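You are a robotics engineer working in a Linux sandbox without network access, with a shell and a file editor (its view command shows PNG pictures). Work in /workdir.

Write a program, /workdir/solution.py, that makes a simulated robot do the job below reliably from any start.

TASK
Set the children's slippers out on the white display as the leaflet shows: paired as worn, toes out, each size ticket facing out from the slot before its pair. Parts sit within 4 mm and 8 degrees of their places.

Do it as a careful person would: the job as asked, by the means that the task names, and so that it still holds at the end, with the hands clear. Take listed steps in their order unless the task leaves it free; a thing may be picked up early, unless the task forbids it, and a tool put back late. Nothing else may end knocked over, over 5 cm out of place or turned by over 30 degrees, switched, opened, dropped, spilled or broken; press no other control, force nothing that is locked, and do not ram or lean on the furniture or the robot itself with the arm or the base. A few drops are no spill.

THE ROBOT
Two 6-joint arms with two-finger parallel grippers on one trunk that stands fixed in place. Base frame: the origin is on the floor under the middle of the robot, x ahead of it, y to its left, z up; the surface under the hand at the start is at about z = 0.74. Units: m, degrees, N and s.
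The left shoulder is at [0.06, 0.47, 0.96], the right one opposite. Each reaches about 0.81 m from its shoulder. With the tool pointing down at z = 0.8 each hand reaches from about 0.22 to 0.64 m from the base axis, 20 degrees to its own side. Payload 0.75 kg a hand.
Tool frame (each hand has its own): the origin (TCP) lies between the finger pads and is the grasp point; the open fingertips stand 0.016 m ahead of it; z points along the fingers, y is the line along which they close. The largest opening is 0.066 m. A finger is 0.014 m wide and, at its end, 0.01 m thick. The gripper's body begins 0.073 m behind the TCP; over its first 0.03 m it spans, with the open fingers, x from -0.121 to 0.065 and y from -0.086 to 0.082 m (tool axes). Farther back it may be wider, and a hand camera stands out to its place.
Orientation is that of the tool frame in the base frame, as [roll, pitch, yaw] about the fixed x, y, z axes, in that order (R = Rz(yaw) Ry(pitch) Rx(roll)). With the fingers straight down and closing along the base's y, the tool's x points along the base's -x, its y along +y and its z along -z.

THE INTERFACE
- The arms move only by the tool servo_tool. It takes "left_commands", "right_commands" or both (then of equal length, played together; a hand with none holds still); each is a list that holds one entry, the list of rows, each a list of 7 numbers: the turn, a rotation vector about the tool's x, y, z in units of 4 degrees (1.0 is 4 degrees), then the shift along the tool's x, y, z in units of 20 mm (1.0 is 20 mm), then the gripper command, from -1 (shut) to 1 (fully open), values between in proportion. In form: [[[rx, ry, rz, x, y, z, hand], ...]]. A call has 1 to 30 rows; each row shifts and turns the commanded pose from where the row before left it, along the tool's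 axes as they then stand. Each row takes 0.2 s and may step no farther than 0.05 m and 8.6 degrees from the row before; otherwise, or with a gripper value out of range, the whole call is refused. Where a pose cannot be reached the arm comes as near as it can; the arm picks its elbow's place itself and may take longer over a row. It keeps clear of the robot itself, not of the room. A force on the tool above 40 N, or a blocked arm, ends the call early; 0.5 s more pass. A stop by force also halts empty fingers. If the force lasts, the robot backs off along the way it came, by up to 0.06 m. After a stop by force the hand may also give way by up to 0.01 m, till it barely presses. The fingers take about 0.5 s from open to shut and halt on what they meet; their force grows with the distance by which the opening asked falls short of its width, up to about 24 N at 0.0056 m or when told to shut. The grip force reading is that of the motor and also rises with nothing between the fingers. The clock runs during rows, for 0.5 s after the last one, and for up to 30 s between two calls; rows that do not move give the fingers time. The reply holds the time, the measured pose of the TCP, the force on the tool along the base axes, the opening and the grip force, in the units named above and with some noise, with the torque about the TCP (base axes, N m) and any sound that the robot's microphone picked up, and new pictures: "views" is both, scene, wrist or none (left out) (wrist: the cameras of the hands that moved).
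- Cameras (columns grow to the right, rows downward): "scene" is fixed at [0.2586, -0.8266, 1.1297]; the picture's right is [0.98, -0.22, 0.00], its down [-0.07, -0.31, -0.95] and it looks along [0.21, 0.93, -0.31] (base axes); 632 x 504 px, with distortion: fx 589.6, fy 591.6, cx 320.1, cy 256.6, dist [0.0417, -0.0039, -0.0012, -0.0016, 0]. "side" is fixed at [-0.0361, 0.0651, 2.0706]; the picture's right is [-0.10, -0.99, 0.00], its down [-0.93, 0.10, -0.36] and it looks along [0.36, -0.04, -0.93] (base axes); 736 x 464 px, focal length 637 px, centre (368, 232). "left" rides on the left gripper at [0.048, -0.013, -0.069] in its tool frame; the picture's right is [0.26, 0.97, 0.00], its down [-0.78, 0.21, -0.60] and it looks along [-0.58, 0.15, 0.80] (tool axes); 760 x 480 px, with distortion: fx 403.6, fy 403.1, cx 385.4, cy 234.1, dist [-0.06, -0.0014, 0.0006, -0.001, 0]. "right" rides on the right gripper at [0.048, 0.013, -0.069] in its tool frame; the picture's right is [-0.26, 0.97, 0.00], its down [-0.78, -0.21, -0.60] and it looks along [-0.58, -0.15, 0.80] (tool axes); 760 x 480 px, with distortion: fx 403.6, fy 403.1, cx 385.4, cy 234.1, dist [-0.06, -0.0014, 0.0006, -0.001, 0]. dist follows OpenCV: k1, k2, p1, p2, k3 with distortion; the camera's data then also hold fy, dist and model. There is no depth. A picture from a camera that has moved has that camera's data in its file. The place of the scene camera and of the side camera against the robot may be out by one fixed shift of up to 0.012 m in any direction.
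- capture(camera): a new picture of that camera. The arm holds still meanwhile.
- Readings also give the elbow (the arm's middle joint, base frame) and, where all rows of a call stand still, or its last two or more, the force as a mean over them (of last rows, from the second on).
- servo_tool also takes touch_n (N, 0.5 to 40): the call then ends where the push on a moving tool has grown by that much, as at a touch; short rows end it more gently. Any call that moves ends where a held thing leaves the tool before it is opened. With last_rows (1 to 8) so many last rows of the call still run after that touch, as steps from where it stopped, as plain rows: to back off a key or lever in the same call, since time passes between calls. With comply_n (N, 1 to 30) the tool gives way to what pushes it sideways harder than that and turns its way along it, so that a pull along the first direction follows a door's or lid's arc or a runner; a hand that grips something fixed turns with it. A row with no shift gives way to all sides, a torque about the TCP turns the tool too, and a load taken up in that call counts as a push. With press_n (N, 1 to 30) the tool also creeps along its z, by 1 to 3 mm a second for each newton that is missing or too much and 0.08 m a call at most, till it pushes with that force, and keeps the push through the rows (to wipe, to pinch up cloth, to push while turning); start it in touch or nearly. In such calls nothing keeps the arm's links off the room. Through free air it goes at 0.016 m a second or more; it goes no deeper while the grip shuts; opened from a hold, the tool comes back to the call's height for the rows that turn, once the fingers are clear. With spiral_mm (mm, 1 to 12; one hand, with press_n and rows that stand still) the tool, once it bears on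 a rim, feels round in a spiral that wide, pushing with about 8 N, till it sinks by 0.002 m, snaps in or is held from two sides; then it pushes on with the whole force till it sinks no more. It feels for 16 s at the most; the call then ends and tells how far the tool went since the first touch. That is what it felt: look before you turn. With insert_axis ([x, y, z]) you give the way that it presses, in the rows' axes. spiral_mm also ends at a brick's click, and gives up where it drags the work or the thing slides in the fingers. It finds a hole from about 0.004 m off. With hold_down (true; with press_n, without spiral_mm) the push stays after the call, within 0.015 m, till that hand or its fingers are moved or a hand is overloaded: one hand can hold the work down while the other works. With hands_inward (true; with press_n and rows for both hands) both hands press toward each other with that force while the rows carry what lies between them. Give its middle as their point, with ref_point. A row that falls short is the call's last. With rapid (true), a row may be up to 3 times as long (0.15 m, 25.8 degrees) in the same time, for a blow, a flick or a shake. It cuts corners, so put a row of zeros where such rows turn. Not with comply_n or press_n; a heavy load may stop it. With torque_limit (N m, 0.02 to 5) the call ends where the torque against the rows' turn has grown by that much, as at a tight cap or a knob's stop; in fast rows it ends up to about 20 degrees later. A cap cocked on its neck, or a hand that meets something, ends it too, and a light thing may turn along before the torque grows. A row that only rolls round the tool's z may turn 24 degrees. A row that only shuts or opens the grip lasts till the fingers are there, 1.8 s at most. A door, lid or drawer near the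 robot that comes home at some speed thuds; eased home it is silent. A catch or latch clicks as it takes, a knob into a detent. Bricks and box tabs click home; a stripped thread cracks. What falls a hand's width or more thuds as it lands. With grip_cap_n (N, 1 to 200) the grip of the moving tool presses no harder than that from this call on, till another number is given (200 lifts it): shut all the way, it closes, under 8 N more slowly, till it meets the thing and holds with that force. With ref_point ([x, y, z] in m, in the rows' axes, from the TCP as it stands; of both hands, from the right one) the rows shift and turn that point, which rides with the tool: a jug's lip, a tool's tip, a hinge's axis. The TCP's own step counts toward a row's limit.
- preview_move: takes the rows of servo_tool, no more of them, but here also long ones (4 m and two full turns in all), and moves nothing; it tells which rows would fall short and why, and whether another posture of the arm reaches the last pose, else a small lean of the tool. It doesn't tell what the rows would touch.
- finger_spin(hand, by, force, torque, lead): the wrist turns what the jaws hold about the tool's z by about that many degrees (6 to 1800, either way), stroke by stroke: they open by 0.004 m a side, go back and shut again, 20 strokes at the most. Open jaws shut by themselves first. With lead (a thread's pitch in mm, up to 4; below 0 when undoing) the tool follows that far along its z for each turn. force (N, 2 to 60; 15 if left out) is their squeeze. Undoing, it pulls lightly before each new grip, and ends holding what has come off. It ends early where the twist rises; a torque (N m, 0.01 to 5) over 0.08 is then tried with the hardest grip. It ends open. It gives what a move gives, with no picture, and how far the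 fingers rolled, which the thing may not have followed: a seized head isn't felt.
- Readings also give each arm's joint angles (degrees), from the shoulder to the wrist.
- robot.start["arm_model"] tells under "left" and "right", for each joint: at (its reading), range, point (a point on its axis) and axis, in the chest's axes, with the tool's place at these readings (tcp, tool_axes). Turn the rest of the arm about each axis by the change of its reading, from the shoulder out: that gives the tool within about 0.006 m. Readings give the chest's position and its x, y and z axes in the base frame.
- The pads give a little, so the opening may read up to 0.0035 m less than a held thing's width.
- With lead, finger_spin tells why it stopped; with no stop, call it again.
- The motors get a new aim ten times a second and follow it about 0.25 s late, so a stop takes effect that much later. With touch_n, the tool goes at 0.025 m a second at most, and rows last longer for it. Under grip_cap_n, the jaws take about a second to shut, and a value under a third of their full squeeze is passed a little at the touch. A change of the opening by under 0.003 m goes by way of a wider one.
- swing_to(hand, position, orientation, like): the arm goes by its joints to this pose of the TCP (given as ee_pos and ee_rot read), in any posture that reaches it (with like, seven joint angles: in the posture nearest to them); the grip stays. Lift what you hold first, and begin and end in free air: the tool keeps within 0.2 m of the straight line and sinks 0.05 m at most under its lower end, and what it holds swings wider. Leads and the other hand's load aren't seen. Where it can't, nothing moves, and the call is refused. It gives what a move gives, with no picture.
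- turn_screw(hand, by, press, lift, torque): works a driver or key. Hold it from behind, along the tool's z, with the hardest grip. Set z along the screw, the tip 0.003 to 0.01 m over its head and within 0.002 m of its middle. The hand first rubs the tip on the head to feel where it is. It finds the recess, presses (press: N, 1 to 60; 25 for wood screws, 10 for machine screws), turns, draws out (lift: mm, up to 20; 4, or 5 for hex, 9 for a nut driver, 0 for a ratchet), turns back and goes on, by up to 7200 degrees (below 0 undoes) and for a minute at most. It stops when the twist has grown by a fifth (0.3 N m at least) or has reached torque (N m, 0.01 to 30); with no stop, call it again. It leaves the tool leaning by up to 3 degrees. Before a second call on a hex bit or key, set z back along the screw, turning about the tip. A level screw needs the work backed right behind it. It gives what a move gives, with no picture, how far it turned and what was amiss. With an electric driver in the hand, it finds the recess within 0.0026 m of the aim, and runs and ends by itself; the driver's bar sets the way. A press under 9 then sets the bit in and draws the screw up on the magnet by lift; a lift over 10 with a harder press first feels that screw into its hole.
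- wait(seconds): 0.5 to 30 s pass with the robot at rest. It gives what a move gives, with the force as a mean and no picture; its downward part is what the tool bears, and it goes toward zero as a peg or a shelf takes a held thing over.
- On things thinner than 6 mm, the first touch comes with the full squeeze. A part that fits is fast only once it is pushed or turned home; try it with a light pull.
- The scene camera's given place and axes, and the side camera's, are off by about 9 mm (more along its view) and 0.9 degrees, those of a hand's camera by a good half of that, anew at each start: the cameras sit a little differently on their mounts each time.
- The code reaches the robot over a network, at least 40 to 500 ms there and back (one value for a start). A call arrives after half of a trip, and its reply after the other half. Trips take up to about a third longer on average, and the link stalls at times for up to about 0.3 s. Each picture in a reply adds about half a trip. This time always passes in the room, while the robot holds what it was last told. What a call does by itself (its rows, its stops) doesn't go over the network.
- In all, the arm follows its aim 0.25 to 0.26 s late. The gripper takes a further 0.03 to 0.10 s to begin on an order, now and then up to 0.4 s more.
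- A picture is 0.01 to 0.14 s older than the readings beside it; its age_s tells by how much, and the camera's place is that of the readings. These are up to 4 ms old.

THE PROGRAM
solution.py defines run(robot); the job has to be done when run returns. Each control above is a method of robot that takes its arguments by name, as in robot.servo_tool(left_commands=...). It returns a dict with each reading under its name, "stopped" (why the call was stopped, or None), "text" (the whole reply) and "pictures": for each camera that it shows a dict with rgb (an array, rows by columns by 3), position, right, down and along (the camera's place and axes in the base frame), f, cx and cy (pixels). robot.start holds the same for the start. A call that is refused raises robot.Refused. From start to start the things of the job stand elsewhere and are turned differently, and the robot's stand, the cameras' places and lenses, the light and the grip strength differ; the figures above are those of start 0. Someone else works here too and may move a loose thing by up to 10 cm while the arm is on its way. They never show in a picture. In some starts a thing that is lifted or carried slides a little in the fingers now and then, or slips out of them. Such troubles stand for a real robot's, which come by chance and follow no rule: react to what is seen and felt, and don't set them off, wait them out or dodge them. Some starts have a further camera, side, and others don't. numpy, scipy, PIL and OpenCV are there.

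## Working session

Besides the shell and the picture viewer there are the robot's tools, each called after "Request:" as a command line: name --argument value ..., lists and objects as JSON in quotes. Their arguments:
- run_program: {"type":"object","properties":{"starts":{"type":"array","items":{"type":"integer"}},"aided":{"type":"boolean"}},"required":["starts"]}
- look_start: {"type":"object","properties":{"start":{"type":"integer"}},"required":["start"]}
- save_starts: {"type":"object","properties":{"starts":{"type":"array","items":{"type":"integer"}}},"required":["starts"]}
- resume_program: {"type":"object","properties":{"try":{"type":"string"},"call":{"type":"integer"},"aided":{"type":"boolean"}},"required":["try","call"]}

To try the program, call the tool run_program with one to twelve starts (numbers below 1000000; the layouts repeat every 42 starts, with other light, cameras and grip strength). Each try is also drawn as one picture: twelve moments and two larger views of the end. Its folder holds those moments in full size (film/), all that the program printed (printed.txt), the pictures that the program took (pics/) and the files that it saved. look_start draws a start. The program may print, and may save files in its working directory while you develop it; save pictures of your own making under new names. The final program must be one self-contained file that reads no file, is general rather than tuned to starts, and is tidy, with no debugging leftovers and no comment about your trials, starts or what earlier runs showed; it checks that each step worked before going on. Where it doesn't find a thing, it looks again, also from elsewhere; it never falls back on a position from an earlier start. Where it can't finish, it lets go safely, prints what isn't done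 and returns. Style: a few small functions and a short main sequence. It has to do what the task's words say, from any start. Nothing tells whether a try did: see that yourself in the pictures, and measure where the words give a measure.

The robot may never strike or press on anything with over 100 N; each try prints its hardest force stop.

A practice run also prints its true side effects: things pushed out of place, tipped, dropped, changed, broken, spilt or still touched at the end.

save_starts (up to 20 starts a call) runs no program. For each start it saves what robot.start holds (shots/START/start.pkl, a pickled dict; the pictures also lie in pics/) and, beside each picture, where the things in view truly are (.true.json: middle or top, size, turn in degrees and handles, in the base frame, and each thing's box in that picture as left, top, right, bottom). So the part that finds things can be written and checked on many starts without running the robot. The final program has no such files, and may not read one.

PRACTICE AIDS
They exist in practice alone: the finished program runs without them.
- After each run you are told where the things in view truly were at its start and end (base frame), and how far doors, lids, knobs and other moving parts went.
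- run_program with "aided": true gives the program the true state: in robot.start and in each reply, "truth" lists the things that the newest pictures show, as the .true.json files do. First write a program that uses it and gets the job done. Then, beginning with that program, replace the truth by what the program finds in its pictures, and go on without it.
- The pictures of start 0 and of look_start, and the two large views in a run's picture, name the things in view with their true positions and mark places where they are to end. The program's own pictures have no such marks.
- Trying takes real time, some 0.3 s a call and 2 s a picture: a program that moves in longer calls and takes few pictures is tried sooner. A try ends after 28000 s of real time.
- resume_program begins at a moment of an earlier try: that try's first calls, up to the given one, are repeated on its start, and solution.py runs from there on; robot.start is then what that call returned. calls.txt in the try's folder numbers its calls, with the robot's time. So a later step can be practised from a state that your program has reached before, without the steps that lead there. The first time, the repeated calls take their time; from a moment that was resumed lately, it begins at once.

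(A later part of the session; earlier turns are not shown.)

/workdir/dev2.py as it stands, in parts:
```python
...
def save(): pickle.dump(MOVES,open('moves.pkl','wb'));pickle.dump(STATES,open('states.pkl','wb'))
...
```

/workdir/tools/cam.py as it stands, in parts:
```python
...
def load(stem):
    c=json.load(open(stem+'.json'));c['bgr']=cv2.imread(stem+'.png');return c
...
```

View /workdir/runs/036_start87/film.png

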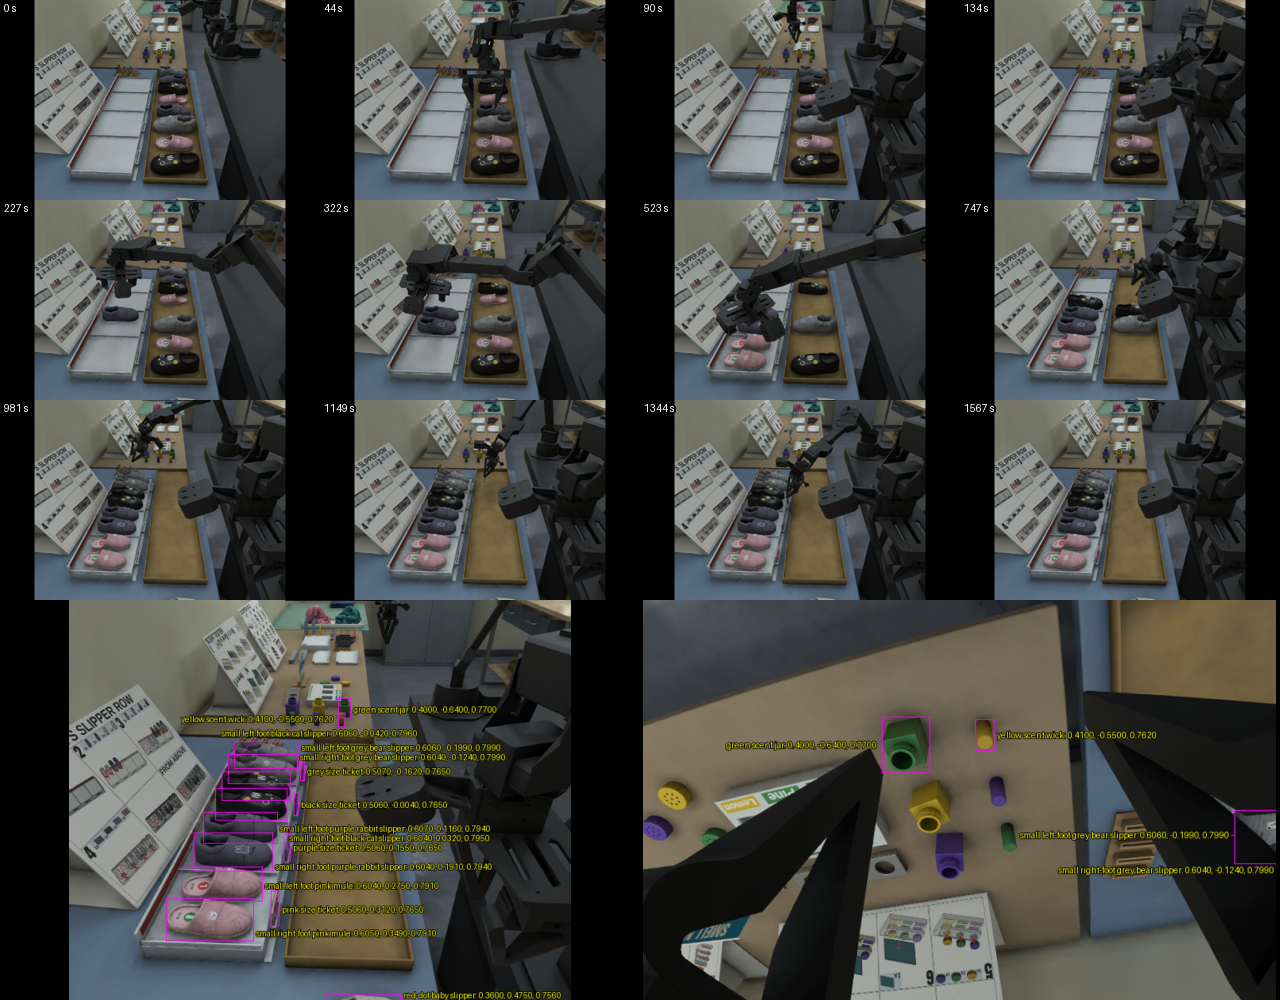

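```bash
cd /workdir && ls runs/036_start87 runs/036_start87/film && ls runs/036_start87/pics | wc -l && ls runs/036_start87/pics | tail -8 && ls start0 start0/pics && ls tools
```

```text
runs/036_start87:
calls.txt
film
film.png
pics
printed.txt
solution.py

runs/036_start87/film:
00_0s.png
01_44s.png
02_90s.png
03_134s.png
04_227s.png
05_322s.png
06_523s.png
07_747s.png
08_981s.png
09_1149s.png
10_1344s.png
11_1567s.png
320
812_right.json
812_right.png
817_left.json
817_left.png
821_right.json
821_right.png
824_right.json
824_right.png
start0:
pics

start0/pics:
000_left.json
000_left.png
000_right.json
000_right.png
000_scene.json
000_scene.png
000_side.json
000_side.png
cal.py
cam.py
cmp.py
design.py
dropdata.py
dv.py
ed.py
fk.py
hull.py
kin.py
mont.py
mvs.py
ortho.py
reg.py
sfm.py
shape.py
shape2.py
show.py
slipdata.py
stat.py
tickdata.py
tr.py
```

```bash
cd /workdir && python3 - <<'E'
import glob,os
from PIL import Image
for s in (80,81,86,87,101,111):
    fs=sorted(glob.glob(f'runs/036_start{s}/pics/*.png'),key=lambda f:int(os.path.basename(f).split('_')[0]))
    print(s,len(fs),[os.path.basename(f) for f in fs[-10:]])
s=101
fs=sorted(glob.glob(f'runs/036_start{s}/pics/*.png'),key=lambda f:int(os.path.basename(f).split('_')[0]))[-6:]
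W=Image.new('RGB',(1520,1440))
for i,f in enumerate(fs):
    W.paste(Image.open(f).convert('RGB'),((i%2)*760,(i//2)*480))
W.save('v/end036_101.png')
E
ls v | grep -i leaf | head
```

```text
80 156 ['772_right.png', '775_right.png', '779_left.png', '782_left.png', '785_left.png', '788_left.png', '794_right.png', '799_left.png', '803_right.png', '806_right.png']
81 153 ['740_right.png', '743_right.png', '747_left.png', '750_left.png', '753_left.png', '756_left.png', '761_right.png', '767_left.png', '771_right.png', '774_right.png']
86 148 ['735_right.png', '738_right.png', '742_left.png', '745_left.png', '748_left.png', '751_left.png', '756_right.png', '761_left.png', '766_right.png', '769_right.png']
87 160 ['790_right.png', '793_right.png', '798_left.png', '801_left.png', '804_left.png', '807_left.png', '812_right.png', '817_left.png', '821_right.png', '824_right.png']
101 157 ['777_right.png', '782_left.png', '785_left.png', '788_left.png', '791_left.png', '796_right.png', '801_left.png', '805_right.png', '808_right.png', '811_right.png']
111 156 ['786_right.png', '789_right.png', '793_left.png', '796_left.png', '799_left.png', '802_left.png', '808_right.png', '811_right.png', '814_right.png', '817_right.png']
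```

View /workdir/v/end036_101.png

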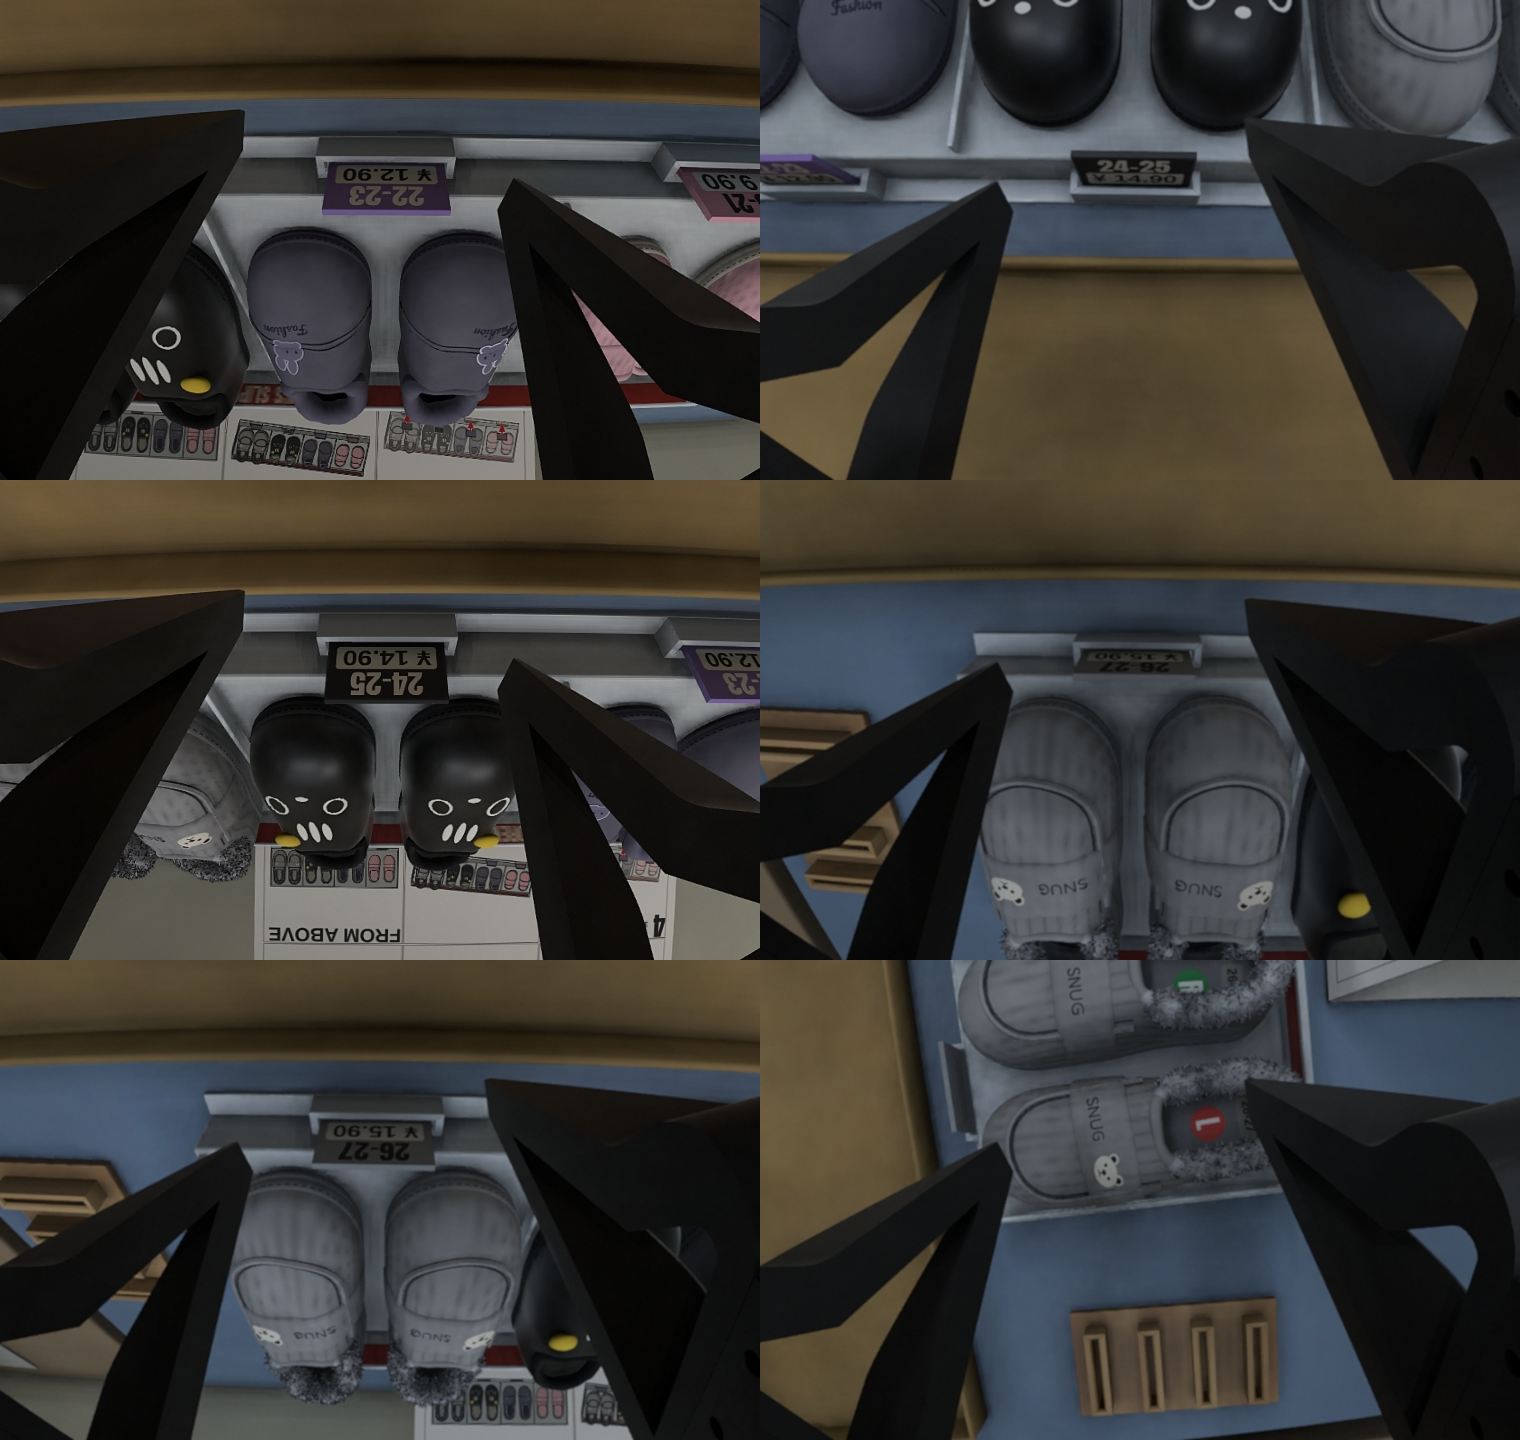

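```bash
cd /workdir && ls v | tr '\n' ' ' | head -c 3000; echo; python3 -c "
import numpy as np
print(np.load('leaf.npy',allow_pickle=True).shape)"
```

```text
a.png b.png blk026.png c12_a.png c12_b.png drop1.png drop_026.png drop_026_b.png drop_027.png end036_101.png faces.png false58.png flat_a.png fling.png g32.png gr62.png hov1.png lostn.png s21_a.png s28d.png s28e.png s29a.png s29b.png s29c.png s30a.png s6_a.png s6_b.png s6_c.png scene.png side.png side1.png side2.png steps.png t16a.png t22a.png t22b.png t22c.png t23a.png t23b.png t23c.png t23d.png tour.png tour2.png 
(650, 1700, 3)
```

```bash
cd /workdir && python3 - <<'E'
import numpy as np
from PIL import Image
a=np.load('leaf.npy')
a=np.clip(a,0,255).astype(np.uint8) if a.max()>2 else (np.clip(a,0,1)*255).astype(np.uint8)
Image.fromarray(a).save('v/leaf_final_check.png')
ends={
80:[(.605,.348,-96),(.606,.275,-84),(.506,.312,-90),(.605,.191,-93),(.606,.116,-87),(.506,.154,-90),(.605,.033,-93),(.607,-.04,-87),(.507,-.003,-90),(.606,-.124,-92),(.607,-.197,-88),(.506,-.162,-90)],
81:[(.605,.349,-96),(.605,.274,-84),(.507,.312,-90),(.606,.191,-94),(.605,.115,-87),(.506,.154,-90),(.606,.034,-93),(.607,-.041,-87),(.506,-.004,-90),(.605,-.125,-91),(.604,-.199,-89),(.506,-.162,-90)],
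86:[(.606,.349,-96),(.605,.275,-84),(.506,.312,-90),(.606,.191,-93),(.606,.116,-87),(.507,.155,-90),(.606,.034,-93),(.604,-.042,-87),(.507,-.004,-90),(.605,-.124,-92),(.605,-.2,-88),(.507,-.162,-90)],
87:[(.605,.349,-96),(.604,.275,-85),(.506,.312,-90),(.604,.191,-95),(.607,.116,-85),(.506,.155,-90),(.604,.032,-93),(.606,-.042,-87),(.506,-.004,-90),(.604,-.124,-91),(.606,-.199,-89),(.507,-.162,-90)],
101:[(.604,.349,-96),(.605,.276,-84),(.507,.312,-90),(.608,.191,-94),(.606,.117,-87),(.506,.154,-90),(.606,.034,-93),(.605,-.042,-88),(.507,-.004,-90),(.605,-.125,-92),(.607,-.201,-87),(.506,-.163,-90)],
111:[(.655,.348,-96),(.654,.274,-84),(.557,.312,-90),(.657,.191,-94),(.656,.115,-86),(.557,.154,-90),(.654,.033,-94),(.656,-.041,-87),(.557,-.003,-90),(.656,-.124,-92),(.656,-.199,-88),(.555,-.161,-90)]}
yaws=[(-96,-84),(-93,-87),(-93,-87),(-92,-88)]
for s,e in ends.items():
    e=np.array(e); x0=.5065 if s!=111 else .5565
    worst=0;wy=0
    for b in range(4):
        yc=.075+.237-.158*b
        for k,(gx,gy,ga) in enumerate([(x0+.099,yc+.0375,yaws[b][0]),(x0+.099,yc-.0375,yaws[b][1]),(x0,yc,-90)]):
            p=e[3*b+k]; worst=max(worst,np.hypot(p[0]-gx,p[1]-gy)); wy=max(wy,abs(p[2]-ga))
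    print(s,round(worst*1e3,1),wy)
E
for s in 73 74 75 76 77 79; do echo == $s; cat runs/035_start$s/printed.txt | cut -c1-140; cmp runs/035_start$s/solution.py solution.py; done
for s in 80 81 86 87 101 111; do echo == $s; cat runs/036_start$s/printed.txt | cut -c1-140; cmp runs/036_start$s/solution.py solution.py; done
grep -n -i -E "open\(|np\.load|pickle|imread|imwrite|truth|start [0-9]|run [0-9]|TODO|debug" solution.py | head; grep -n "^import\|^from" solution.py
```

```text
80 2.9 0
81 1.6 1.0
86 1.6 0
87 2.1 2.0
101 2.5 1.0
111 1.8 1.0
== 73
All slippers and tickets are in place.
== 74
All slippers and tickets are in place.
== 75
Setback: the left black slipper seems to have been moved.
Setback: the left black slipper is not where it was.
All slippers and tickets are in place.
== 76
Setback: the left arm was stopped: stopped in row 14 (left hand): the held thing left the tool; the commanded pose is now the measured one.
Setback: the left arm was stopped: stopped in row 9 (left hand): the held thing left the tool; the commanded pose is now the measured one.
Setback: the left arm was stopped: stopped in row 8 (left hand): the held thing left the tool; the commanded pose is now the measured one.
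All slippers and tickets are in place.
== 77
Setback: the right arm was stopped: stopped in row 11 (right hand): the held thing left the tool; the commanded pose is now the measured one
Setback: the right purple slipper seems to have been moved.
Setback: the right purple slipper is not where it was.
All slippers and tickets are in place.
== 79
All slippers and tickets are in place.
== 80
Setback: the left arm was stopped: stopped in row 8 (left hand): the held thing left the tool; the commanded pose is now the measured one.
All slippers and tickets are in place.
== 81
Setback: the right purple slipper seems to have been moved.
Setback: the right purple slipper is not where it was.
All slippers and tickets are in place.
== 86
All slippers and tickets are in place.
== 87
Setback: the left arm was stopped: stopped in row 10 (left hand): the held thing left the tool; the commanded pose is now the measured one.
Setback: the left arm was stopped: stopped in row 7 (left hand): the held thing left the tool; the commanded pose is now the measured one.
All slippers and tickets are in place.
== 101
Setback: the left arm was stopped: stopped in row 9 (left hand): the held thing left the tool; the commanded pose is now the measured one.
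All slippers and tickets are in place.
== 111
All slippers and tickets are in place.
5:import contextlib
6:import itertools
7:from collections import Counter, namedtuple
9:import cv2
10:import numpy as np
11:from numpy.linalg import inv, norm
12:from scipy.interpolate import PchipInterpolator, griddata
13:from scipy.sparse.csgraph import dijkstra
14:from scipy.spatial.transform import Rotation
```

View /workdir/v/leaf_final_check.png

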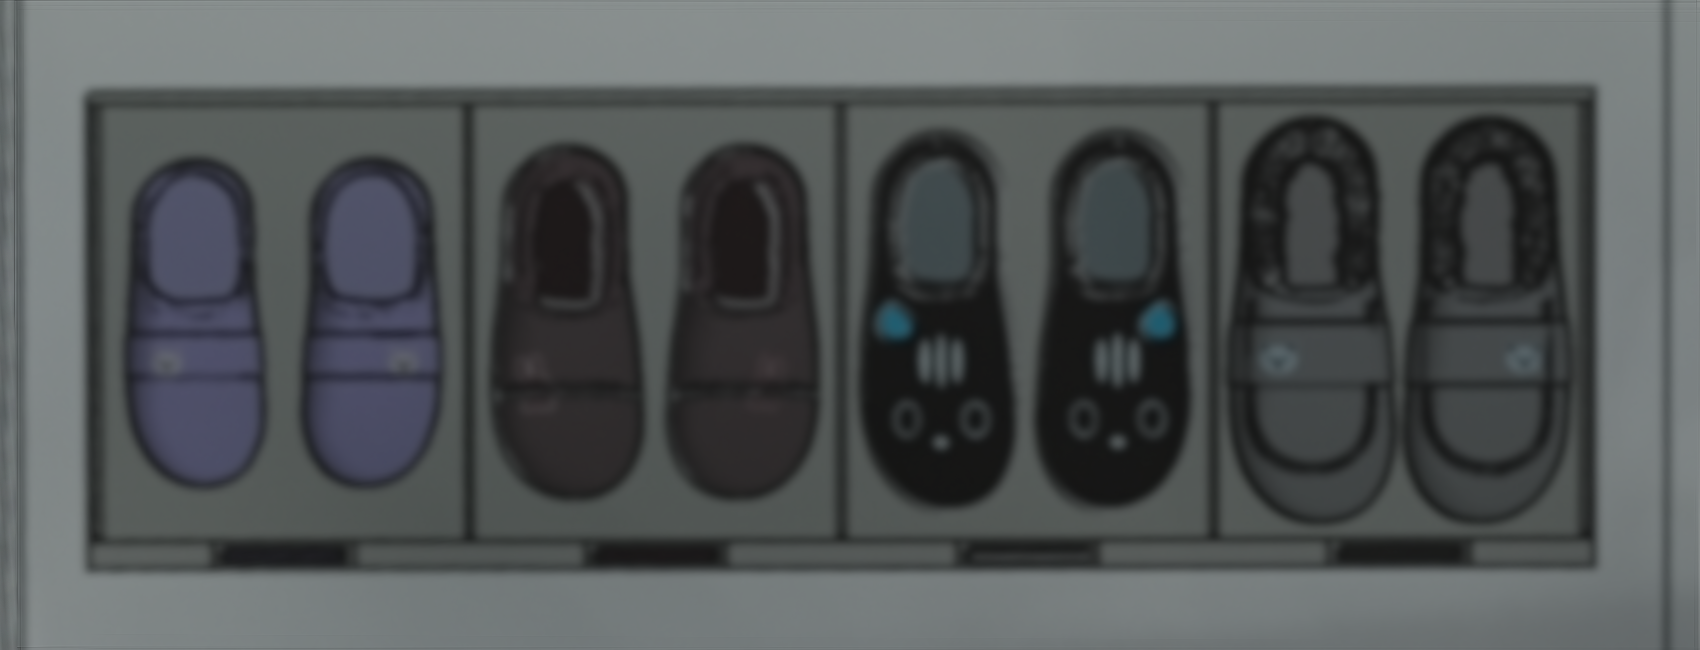

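Request:
run_program --starts '[162,105,91,99,107,90]' --aided false

```text
start 162: the program ran to its end; ended at 1848 s after 928 calls; force stops 0; side effects: none; picture: runs/037_start162/film.png
truly, at the start (base frame, m): small right-foot pink mule middle [0.441, 0.249, 0.765], turned -97.0 degrees; small left-foot pink mule middle [0.452, -0.037, 0.765], turned 98.0 degrees; pink size ticket middle [0.732, -0.343, 0.767], turned -95.0 degrees; small right-foot purple rabbit slipper middle [0.426, -0.236, 0.768], turned 83.0 degrees; small left-foot purple rabbit slipper middle [0.435, 0.055, 0.768], turned -88.0 degrees; purple size ticket middle [0.661, -0.337, 0.767], turned -95.0 degrees; small right-foot black cat slipper middle [0.429, -0.139, 0.769], turned -95.0 degrees; small left-foot black cat slipper middle [0.444, 0.346, 0.77], turned 92.0 degrees; black size ticket middle [0.768, -0.346, 0.767], turned -95.0 degrees; small right-foot grey bear slipper middle [0.438, 0.152, 0.773], turned 86.0 degrees; small left-foot grey bear slipper middle [0.423, -0.333, 0.773], turned -90.0 degrees; grey size ticket middle [0.697, -0.34, 0.767], turned -95.0 degrees; green scent jar middle [0.45, -0.64, 0.77], turned -91.0 degrees; yellow scent wick middle [0.46, -0.55, 0.762], turned 90.0 degrees; yellow scent jar middle [0.545, -0.64, 0.77], turned -80.0 degrees; tester base middle [0.53, -0.82, 0.754], turned -90.0 degrees
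truly, at the end (base frame, m): small right-foot pink mule middle [0.656, 0.348, 0.791], turned -96.0 degrees; small left-foot pink mule middle [0.655, 0.274, 0.791], turned -84.0 degrees; pink size ticket middle [0.556, 0.312, 0.765], turned -90.0 degrees; small right-foot purple rabbit slipper middle [0.658, 0.192, 0.794], turned -93.0 degrees; small left-foot purple rabbit slipper middle [0.658, 0.116, 0.794], turned -88.0 degrees; purple size ticket middle [0.557, 0.154, 0.765], turned -90.0 degrees; small right-foot black cat slipper middle [0.655, 0.034, 0.795], turned -93.0 degrees; small left-foot black cat slipper middle [0.655, -0.04, 0.796], turned -86.0 degrees; black size ticket middle [0.556, -0.004, 0.765], turned -90.0 degrees; small right-foot grey bear slipper middle [0.656, -0.124, 0.799], turned -92.0 degrees; small left-foot grey bear slipper middle [0.655, -0.199, 0.799], turned -87.0 degrees; grey size ticket middle [0.556, -0.162, 0.765], turned -90.0 degrees; pink gift box right front ear middle [0.362, 0.633, 0.741], turned to -0.0 degrees (shut 90.0, open 0.0); yellow scent wick middle [0.46, -0.55, 0.762], turned 90.0 degrees; red-dot baby slipper middle [0.41, 0.475, 0.756], turned -87.0 degrees; green scent jar middle [0.45, -0.64, 0.77], turned -91.0 degrees
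truly, parts that move: pink gift box right front ear turns from 90 (shut) to 0 (open) degrees: -0 at the start, -0 to -0 on the way, -0 at the end; pink gift box right inner wall turns from 90 (shut) to 0 (open) degrees: 0 at the start, 0 to 0 on the way, 0 at the end; pink gift box right wall top turns from 90 (shut) to 0 (open) degrees: 0 at the start, 0 to 0 on the way, 0 at the end; pink gift box right outer wall turns from 90 (shut) to 0 (open) degrees: 0 at the start, 0 to 0 on the way, 0 at the end; pink gift box right back ear turns from 90 (shut) to 0 (open) degrees: 0 at the start, 0 to 0 on the way, 0 at the end; pink gift box right lid wing turns from 90 (shut) to 0 (open) degrees: 0 at the start, 0 to 0 on the way, 0 at the end
Setback: the right pink slipper seems to have been moved.
Setback: the right pink slipper is not where it was.
All slippers and tickets are in place.

start 105: the program ran to its end; ended at 2158 s after 1073 calls; force stops 0; side effects: none; picture: runs/037_start105/film.png
truly, at the start (base frame, m): small right-foot pink mule middle [0.44, 0.306, 0.765], turned -95.0 degrees; small left-foot pink mule middle [0.439, 0.015, 0.765], turned 96.0 degrees; pink size ticket middle [0.677, -0.316, 0.767], turned -88.0 degrees; small right-foot purple rabbit slipper middle [0.438, -0.178, 0.768], turned 85.0 degrees; small left-foot purple rabbit slipper middle [0.439, 0.113, 0.768], turned -86.0 degrees; purple size ticket middle [0.605, -0.318, 0.767], turned -88.0 degrees; small right-foot black cat slipper middle [0.438, -0.082, 0.769], turned -93.0 degrees; small left-foot black cat slipper middle [0.441, 0.403, 0.77], turned 94.0 degrees; black size ticket middle [0.713, -0.315, 0.767], turned -88.0 degrees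; small right-foot grey bear slipper middle [0.44, 0.21, 0.773], turned 88.0 degrees; small left-foot grey bear slipper middle [0.437, -0.275, 0.773], turned -88.0 degrees; grey size ticket middle [0.641, -0.317, 0.767], turned -88.0 degrees; green scent jar middle [0.45, -0.59, 0.77], turned -91.0 degrees; yellow scent wick middle [0.46, -0.5, 0.762], turned 90.0 degrees; yellow scent jar middle [0.545, -0.59, 0.77], turned -80.0 degrees; tester base middle [0.53, -0.77, 0.754], turned -90.0 degrees
truly, at the end (base frame, m): small right-foot pink mule middle [0.657, 0.398, 0.791], turned -96.0 degrees; small left-foot pink mule middle [0.656, 0.324, 0.791], turned -86.0 degrees; pink size ticket middle [0.557, 0.362, 0.765], turned -90.0 degrees; small right-foot purple rabbit slipper middle [0.655, 0.24, 0.794], turned -93.0 degrees; small left-foot purple rabbit slipper middle [0.656, 0.167, 0.794], turned -86.0 degrees; purple size ticket middle [0.556, 0.204, 0.765], turned -90.0 degrees; small right-foot black cat slipper middle [0.656, 0.084, 0.795], turned -93.0 degrees; small left-foot black cat slipper middle [0.654, 0.009, 0.796], turned -87.0 degrees; black size ticket middle [0.557, 0.046, 0.765], turned -90.0 degrees; small right-foot grey bear slipper middle [0.656, -0.074, 0.799], turned -92.0 degrees; small left-foot grey bear slipper middle [0.654, -0.148, 0.799], turned -88.0 degrees; grey size ticket middle [0.556, -0.112, 0.765], turned -90.0 degrees; red-dot baby slipper middle [0.41, 0.525, 0.756], turned -87.0 degrees; green scent jar middle [0.45, -0.59, 0.77], turned -91.0 degrees; yellow scent wick middle [0.46, -0.5, 0.762], turned 90.0 degrees; pink gift box right inner wall middle [0.453, 0.609, 0.741], turned to 0.0 degrees (shut 90.0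, open 0.0)
truly, parts that move: pink gift box right front ear turns from 90 (shut) to 0 (open) degrees: -0 at the start, -0 to -0 on the way, -0 at the end; pink gift box right inner wall turns from 90 (shut) to 0 (open) degrees: 0 at the start, 0 to 0 on the way, 0 at the end; pink gift box right wall top turns from 90 (shut) to 0 (open) degrees: 0 at the start, 0 to 0 on the way, 0 at the end; pink gift box right back ear turns from 90 (shut) to 0 (open) degrees: 0 at the start, 0 to 0 on the way, 0 at the end; pink gift box right outer wall turns from 90 (shut) to 0 (open) degrees: 0 at the start, 0 to 0 on the way, 0 at the end; pink gift box right lid wing turns from 90 (shut) to 0 (open) degrees: 0 at the start, 0 to 0 on the way, 0 at the end
Setback: the purple ticket has turned too far in the fingers.
Setback: the pink ticket has turned too far in the fingers.
Setback: the purple ticket is not where it was.
Setback: the purple ticket was not found.
Setback: the purple ticket was not found.
All slippers and tickets are in place.

start 91: the program ran to its end; ended at 1760 s after 905 calls; force stops 0; side effects: none; picture: runs/037_start91/film.png
truly, at the start (base frame, m): small right-foot pink mule middle [0.431, 0.303, 0.765], turned -96.0 degrees; small left-foot pink mule middle [0.428, 0.012, 0.765], turned 95.0 degrees; pink size ticket middle [0.645, -0.291, 0.767], turned -101.0 degrees; small right-foot purple rabbit slipper middle [0.426, -0.182, 0.768], turned 84.0 degrees; small left-foot purple rabbit slipper middle [0.429, 0.109, 0.768], turned -87.0 degrees; purple size ticket middle [0.574, -0.277, 0.767], turned -101.0 degrees; small right-foot black cat slipper middle [0.427, -0.085, 0.769], turned -94.0 degrees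; small left-foot black cat slipper middle [0.419, 0.391, 0.77], turned 88.0 degrees; black size ticket middle [0.68, -0.299, 0.767], turned -101.0 degrees; small right-foot grey bear slipper middle [0.43, 0.206, 0.773], turned 87.0 degrees; small left-foot grey bear slipper middle [0.425, -0.279, 0.773], turned -89.0 degrees; grey size ticket middle [0.61, -0.284, 0.767], turned -101.0 degrees; long carton tray middle [0.428, 0.06, 0.753], turned -91.0 degrees; red-dot baby slipper middle [0.41, 0.525, 0.756], turned -87.0 degrees; ticket holder middle [0.627, -0.288, 0.75], turned -101.0 degrees
truly, at the end (base frame, m): small right-foot pink mule middle [0.656, 0.399, 0.791], turned -95.0 degrees; small left-foot pink mule middle [0.655, 0.326, 0.791], turned -84.0 degrees; pink size ticket middle [0.556, 0.362, 0.765], turned -90.0 degrees; small right-foot purple rabbit slipper middle [0.655, 0.243, 0.794], turned -93.0 degrees; small left-foot purple rabbit slipper middle [0.657, 0.167, 0.794], turned -87.0 degrees; purple size ticket middle [0.57, -0.277, 0.767], turned -102.0 degrees; small right-foot black cat slipper middle [0.656, 0.085, 0.795], turned -93.0 degrees; small left-foot black cat slipper middle [0.498, 0.337, 0.772], turned -47.0 degrees; black size ticket middle [0.556, 0.046, 0.765], turned -90.0 degrees; small right-foot grey bear slipper middle [0.656, -0.073, 0.799], turned -93.0 degrees; small left-foot grey bear slipper middle [0.653, -0.149, 0.799], turned -89.0 degrees; grey size ticket middle [0.557, -0.111, 0.765], turned -90.0 degrees; red-dot baby slipper middle [0.41, 0.525, 0.756], turned -87.0 degrees; green scent jar middle [0.45, -0.59, 0.77], turned -91.0 degrees; yellow scent wick middle [0.46, -0.5, 0.762], turned 90.0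 degrees; pink gift box right front ear middle [0.362, 0.683, 0.741], turned to -0.0 degrees (shut 90.0, open 0.0)
truly, parts that move: pink gift box right inner wall turns from 90 (shut) to 0 (open) degrees: 0 at the start, 0 to 0 on the way, 0 at the end; pink gift box right wall top turns from 90 (shut) to 0 (open) degrees: 0 at the start, 0 to 0 on the way, 0 at the end; pink gift box right back ear turns from 90 (shut) to 0 (open) degrees: 0 at the start, 0 to 0 on the way, 0 at the end; pink gift box right outer wall turns from 90 (shut) to 0 (open) degrees: 0 at the start, 0 to 0 on the way, 0 at the end; pink gift box right front ear turns from 90 (shut) to 0 (open) degrees: -0 at the start, -0 to -0 on the way, -0 at the end; pink gift box right lid wing turns from 90 (shut) to 0 (open) degrees: 0 at the start, 0 to 0 on the way, 0 at the end
Setback: the left black slipper seems to have been moved.
Setback: the left black slipper is not where it was.
Setback: the left arm was stopped: stopped in row 24 (left hand): the held thing left the tool; the commanded pose is now the measured one.
Setback: the left grey slipper is not where it was.
Setback: the left grey slipper is not where it was.
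Setback: there is no way to bring the left black slipper to its place.
Setback: there is no way to bring the left black slipper to its place.
Setback: there is no way to bring the left black slipper to its place.
Setback: there is no way to bring the left black slipper to its place.
Setback: there is no way to bring the left black slipper to its place.
Setback: there is no way to bring the left black slipper to its place.
Setback: the pink ticket has turned too far in the fingers.
Setback: there is no way to bring the left black slipper to its place.
Setback: there is no way to bring the left black slipper to its place.
Setback: there is no way to bring the left black slipper to its place.
Setback: there is no way to bring the left black slipper to its place.
Setback: there is no way to bring the left black slipper to its place.
Setback: there is no way to bring the left black slipper to its place.
Setback: there is no way to bring the left black slipper to its place.
Setback: there is no way to bring the left black slipper to its place.
Setback: there is no way to bring the left black slipper to its place.
Setback: there is no way to bring the left black slipper to its place.
Setback: there is no way to bring the left black slipper to its place.
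Setback: there is no way to bring the left black slipper to its place.
Setback: there is no way to bring the left black slipper to its place.
Setback: there is no way to bring the left black slipper to its place.
Setback: there is no way to bring the left black slipper to its place.
Setback: there is no way to bring the left black slipper to its place.
Setback: there is no way to bring the left black slipper to its place.
Setback: there is no way to bring the left black slipper to its place.
Setback: there is no way to bring the left black slipper to its place.
Setback: there is no way to bring the left black slipper to its place.
Setback: there is no way to bring the left black slipper to its place.
Not in place: left black slipper, purple ticket

start 99: the program ran to its end; ended at 1401 s after 749 calls; force stops 0; side effects: none; picture: runs/037_start99/film.png
truly, at the start (base frame, m): small right-foot pink mule middle [0.371, 0.146, 0.765], turned -96.0 degrees; small left-foot pink mule middle [0.368, -0.145, 0.765], turned 95.0 degrees; pink size ticket middle [0.719, -0.424, 0.767], turned -103.0 degrees; small right-foot purple rabbit slipper middle [0.365, -0.338, 0.768], turned 84.0 degrees; small left-foot purple rabbit slipper middle [0.369, -0.047, 0.768], turned -87.0 degrees; purple size ticket middle [0.649, -0.408, 0.767], turned -103.0 degrees; small right-foot black cat slipper middle [0.366, -0.242, 0.769], turned -94.0 degrees; small left-foot black cat slipper middle [0.373, 0.243, 0.77], turned 93.0 degrees; black size ticket middle [0.754, -0.432, 0.767], turned -103.0 degrees; small right-foot grey bear slipper middle [0.37, 0.05, 0.773], turned 87.0 degrees; small left-foot grey bear slipper middle [0.364, -0.435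, 0.773], turned -89.0 degrees; grey size ticket middle [0.684, -0.416, 0.767], turned -103.0 degrees; long carton tray middle [0.368, -0.096, 0.753], turned -91.0 degrees; red-dot baby slipper middle [0.36, 0.375, 0.756], turned -87.0 degrees
truly, at the end (base frame, m): small right-foot pink mule middle [0.605, 0.248, 0.791], turned -96.0 degrees; small left-foot pink mule middle [0.605, 0.174, 0.791], turned -86.0 degrees; pink size ticket middle [0.507, 0.212, 0.765], turned -90.0 degrees; small right-foot purple rabbit slipper middle [0.606, 0.092, 0.794], turned -94.0 degrees; small left-foot purple rabbit slipper middle [0.606, 0.016, 0.794], turned -87.0 degrees; purple size ticket middle [0.506, 0.054, 0.765], turned -90.0 degrees; small right-foot black cat slipper middle [0.608, -0.067, 0.795], turned -92.0 degrees; small left-foot black cat slipper middle [0.606, -0.143, 0.796], turned -87.0 degrees; black size ticket middle [0.506, -0.104, 0.765], turned -90.0 degrees; small right-foot grey bear slipper middle [0.605, -0.225, 0.799], turned -93.0 degrees; small left-foot grey bear slipper middle [0.605, -0.3, 0.799], turned -88.0 degrees; grey size ticket middle [0.507, -0.262, 0.765], turned -90.0 degrees; pink gift box right front ear middle [0.312, 0.533, 0.741], turned to -0.0 degrees (shut 90.0, open 0.0); yellow scent wick middle [0.41, -0.65, 0.762], turned 90.0 degrees; pink gift box front wall middle [0.311, 0.665, 0.741], turned to 0.0 degrees (shut 90.0, open 0.0); pink gift box right outer wall middle [0.403, 0.526, 0.741], turned to 0.0 degrees (shut 90.0, open 0.0)
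truly, parts that move: pink gift box right front ear turns from 90 (shut) to 0 (open) degrees: -0 at the start, -0 to -0 on the way, -0 at the end; pink gift box right outer wall turns from 90 (shut) to 0 (open) degrees: 0 at the start, 0 to 0 on the way, 0 at the end; pink gift box front wall turns from 90 (shut) to 0 (open) degrees: 0 at the start, 0 to 0 on the way, 0 at the end; pink gift box right wall top turns from 90 (shut) to 0 (open) degrees: 0 at the start, 0 to 0 on the way, 0 at the end; pink gift box right inner wall turns from 90 (shut) to 0 (open) degrees: 0 at the start, 0 to 0 on the way, 0 at the end; pink gift box right back ear turns from 90 (shut) to 0 (open) degrees: 0 at the start, 0 to 0 on the way, 0 at the end; pink gift box right lid wing turns from 90 (shut) to 0 (open) degrees: 0 at the start, 0 to 0 on the way, 0 at the end
Setback: the left black slipper seems to have been moved.
Setback: the left black slipper is not where it was.
All slippers and tickets are in place.

start 107: the program ran to its end; ended at 1372 s after 712 calls; force stops 0; side effects: none; picture: runs/037_start107/film.png
truly, at the start (base frame, m): small right-foot pink mule middle [0.373, 0.16, 0.765], turned -93.0 degrees; small left-foot pink mule middle [0.382, -0.131, 0.765], turned 98.0 degrees; pink size ticket middle [0.72, -0.426, 0.767], turned -98.0 degrees; small right-foot purple rabbit slipper middle [0.387, -0.324, 0.768], turned 87.0 degrees; small left-foot purple rabbit slipper middle [0.379, -0.034, 0.768], turned -84.0 degrees; purple size ticket middle [0.648, -0.417, 0.767], turned -98.0 degrees; small right-foot black cat slipper middle [0.384, -0.228, 0.769], turned -91.0 degrees; small left-foot black cat slipper middle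 [0.371, 0.257, 0.77], turned 96.0 degrees; black size ticket middle [0.755, -0.431, 0.767], turned -98.0 degrees; small right-foot grey bear slipper middle [0.376, 0.063, 0.773], turned 90.0 degrees; small left-foot grey bear slipper middle [0.39, -0.421, 0.773], turned -86.0 degrees; grey size ticket middle [0.684, -0.422, 0.767], turned -98.0 degrees; green scent jar middle [0.4, -0.74, 0.77], turned -91.0 degrees; yellow scent wick middle [0.41, -0.65, 0.762], turned 90.0 degrees; yellow scent jar middle [0.495, -0.74, 0.77], turned -80.0 degrees; long carton tray middle [0.38, -0.082, 0.753], turned -88.0 degrees
truly, at the end (base frame, m): small right-foot pink mule middle [0.605, 0.249, 0.791], turned -96.0 degrees; small left-foot pink mule middle [0.605, 0.176, 0.791], turned -84.0 degrees; pink size ticket middle [0.506, 0.213, 0.765], turned -90.0 degrees; small right-foot purple rabbit slipper middle [0.605, 0.091, 0.794], turned -95.0 degrees; small left-foot purple rabbit slipper middle [0.605, 0.018, 0.794], turned -87.0 degrees; purple size ticket middle [0.507, 0.055, 0.765], turned -90.0 degrees; small right-foot black cat slipper middle [0.606, -0.067, 0.795], turned -93.0 degrees; small left-foot black cat slipper middle [0.606, -0.142, 0.796], turned -87.0 degrees; black size ticket middle [0.507, -0.104, 0.765], turned -90.0 degrees; small right-foot grey bear slipper middle [0.606, -0.225, 0.799], turned -93.0 degrees; small left-foot grey bear slipper middle [0.607, -0.299, 0.799], turned -88.0 degrees; grey size ticket middle [0.506, -0.262, 0.765], turned -90.0 degrees; pink gift box right front ear middle [0.312, 0.533, 0.741], turned to -0.0 degrees (shut 90.0, open 0.0); pink gift box right outer wall middle [0.403, 0.526, 0.741], turned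 to 0.0 degrees (shut 90.0, open 0.0); pink gift box front wall middle [0.311, 0.665, 0.741], turned to 0.0 degrees (shut 90.0, open 0.0); yellow scent wick middle [0.41, -0.65, 0.762], turned 90.0 degrees
truly, parts that move: pink gift box right front ear turns from 90 (shut) to 0 (open) degrees: -0 at the start, -0 to -0 on the way, -0 at the end; pink gift box right outer wall turns from 90 (shut) to 0 (open) degrees: 0 at the start, 0 to 0 on the way, 0 at the end; pink gift box right wall top turns from 90 (shut) to 0 (open) degrees: 0 at the start, 0 to 0 on the way, 0 at the end; pink gift box right inner wall turns from 90 (shut) to 0 (open) degrees: 0 at the start, 0 to 0 on the way, 0 at the end; pink gift box right back ear turns from 90 (shut) to 0 (open) degrees: 0 at the start, 0 to 0 on the way, 0 at the end; pink gift box right lid wing turns from 90 (shut) to 0 (open) degrees: 0 at the start, 0 to 0 on the way, 0 at the end; pink gift box front wall turns from 90 (shut) to 0 (open) degrees: 0 at the start, 0 to 0 on the way, 0 at the end
All slippers and tickets are in place.

start 90: the program ran to its end; ended at 1575 s after 724 calls; force stops 0; side effects: none; picture: runs/037_start90/film.png
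truly, at the start (base frame, m): small right-foot pink mule middle [0.387, 0.167, 0.765], turned -95.0 degrees; small left-foot pink mule middle [0.385, -0.124, 0.765], turned 96.0 degrees; pink size ticket middle [0.647, -0.462, 0.767], turned -92.0 degrees; small right-foot purple rabbit slipper middle [0.384, -0.317, 0.768], turned 85.0 degrees; small left-foot purple rabbit slipper middle [0.386, -0.026, 0.768], turned -86.0 degrees; purple size ticket middle [0.575, -0.459, 0.767], turned -92.0 degrees; small right-foot black cat slipper middle [0.385, -0.221, 0.769], turned -93.0 degrees; small left-foot black cat slipper middle [0.388, 0.264, 0.77], turned 94.0 degrees; black size ticket middle [0.683, -0.463, 0.767], turned -92.0 degrees; small right-foot grey bear slipper middle [0.387, 0.071, 0.773], turned 88.0 degrees; small left-foot grey bear slipper middle [0.383, -0.414, 0.773], turned -88.0 degrees; grey size ticket middle [0.611, -0.46, 0.767], turned -92.0 degrees; long carton tray middle [0.386, -0.075, 0.753], turned -90.0 degrees; red-dot baby slipper middle [0.36, 0.375, 0.756], turned -87.0 degrees
truly, at the end (base frame, m): small right-foot pink mule middle [0.606, 0.247, 0.791], turned -96.0 degrees; small left-foot pink mule middle [0.607, 0.174, 0.791], turned -86.0 degrees; pink size ticket middle [0.507, 0.212, 0.765], turned -90.0 degrees; small right-foot purple rabbit slipper middle [0.605, 0.091, 0.794], turned -93.0 degrees; small left-foot purple rabbit slipper middle [0.605, 0.015, 0.794], turned -86.0 degrees; purple size ticket middle [0.506, 0.054, 0.765], turned -90.0 degrees; small right-foot black cat slipper middle [0.606, -0.067, 0.795], turned -92.0 degrees; small left-foot black cat slipper middle [0.606, -0.142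, 0.796], turned -87.0 degrees; black size ticket middle [0.507, -0.104, 0.765], turned -90.0 degrees; small right-foot grey bear slipper middle [0.605, -0.226, 0.799], turned -92.0 degrees; small left-foot grey bear slipper middle [0.605, -0.299, 0.799], turned -88.0 degrees; grey size ticket middle [0.506, -0.262, 0.765], turned -90.0 degrees; pink gift box right outer wall middle [0.403, 0.526, 0.741], turned to 0.0 degrees (shut 90.0, open 0.0); yellow scent wick middle [0.41, -0.65, 0.762], turned 90.0 degrees; pink gift box right inner wall middle [0.403, 0.459, 0.741], turned to 0.0 degrees (shut 90.0, open 0.0); red-dot baby slipper middle [0.36, 0.375, 0.756], turned -87.0 degrees
truly, parts that move: pink gift box right front ear turns from 90 (shut) to 0 (open) degrees: -0 at the start, -0 to -0 on the way, -0 at the end; pink gift box right outer wall turns from 90 (shut) to 0 (open) degrees: 0 at the start, 0 to 0 on the way, 0 at the end; pink gift box right wall top turns from 90 (shut) to 0 (open) degrees: 0 at the start, 0 to 0 on the way, 0 at the end; pink gift box front wall turns from 90 (shut) to 0 (open) degrees: 0 at the start, 0 to 0 on the way, 0 at the end; pink gift box right inner wall turns from 90 (shut) to 0 (open) degrees: 0 at the start, 0 to 0 on the way, 0 at the end; pink gift box right back ear turns from 90 (shut) to 0 (open) degrees: 0 at the start, 0 to 0 on the way, 0 at the end; pink gift box right lid wing turns from 90 (shut) to 0 (open) degrees: 0 at the start, 0 to 0 on the way, 0 at the end
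All slippers and tickets are in place.
```

```bash
cd /workdir
wc -l src/*.py; cat runs/037_start91/calls.txt | awk '{print}' | cut -c1-110 | grep -n -i -E "stop|left the" | head
```

```text
   79 src/a_geometry.py
  174 src/b_arm.py
  208 src/c_vision.py
  140 src/d_things.py
  111 src/e_ways.py
   71 src/f_survey.py
  483 src/g_scene.py
  170 src/h_plan.py
  188 src/i_moves.py
  118 src/k_main.py
 1742 total
```

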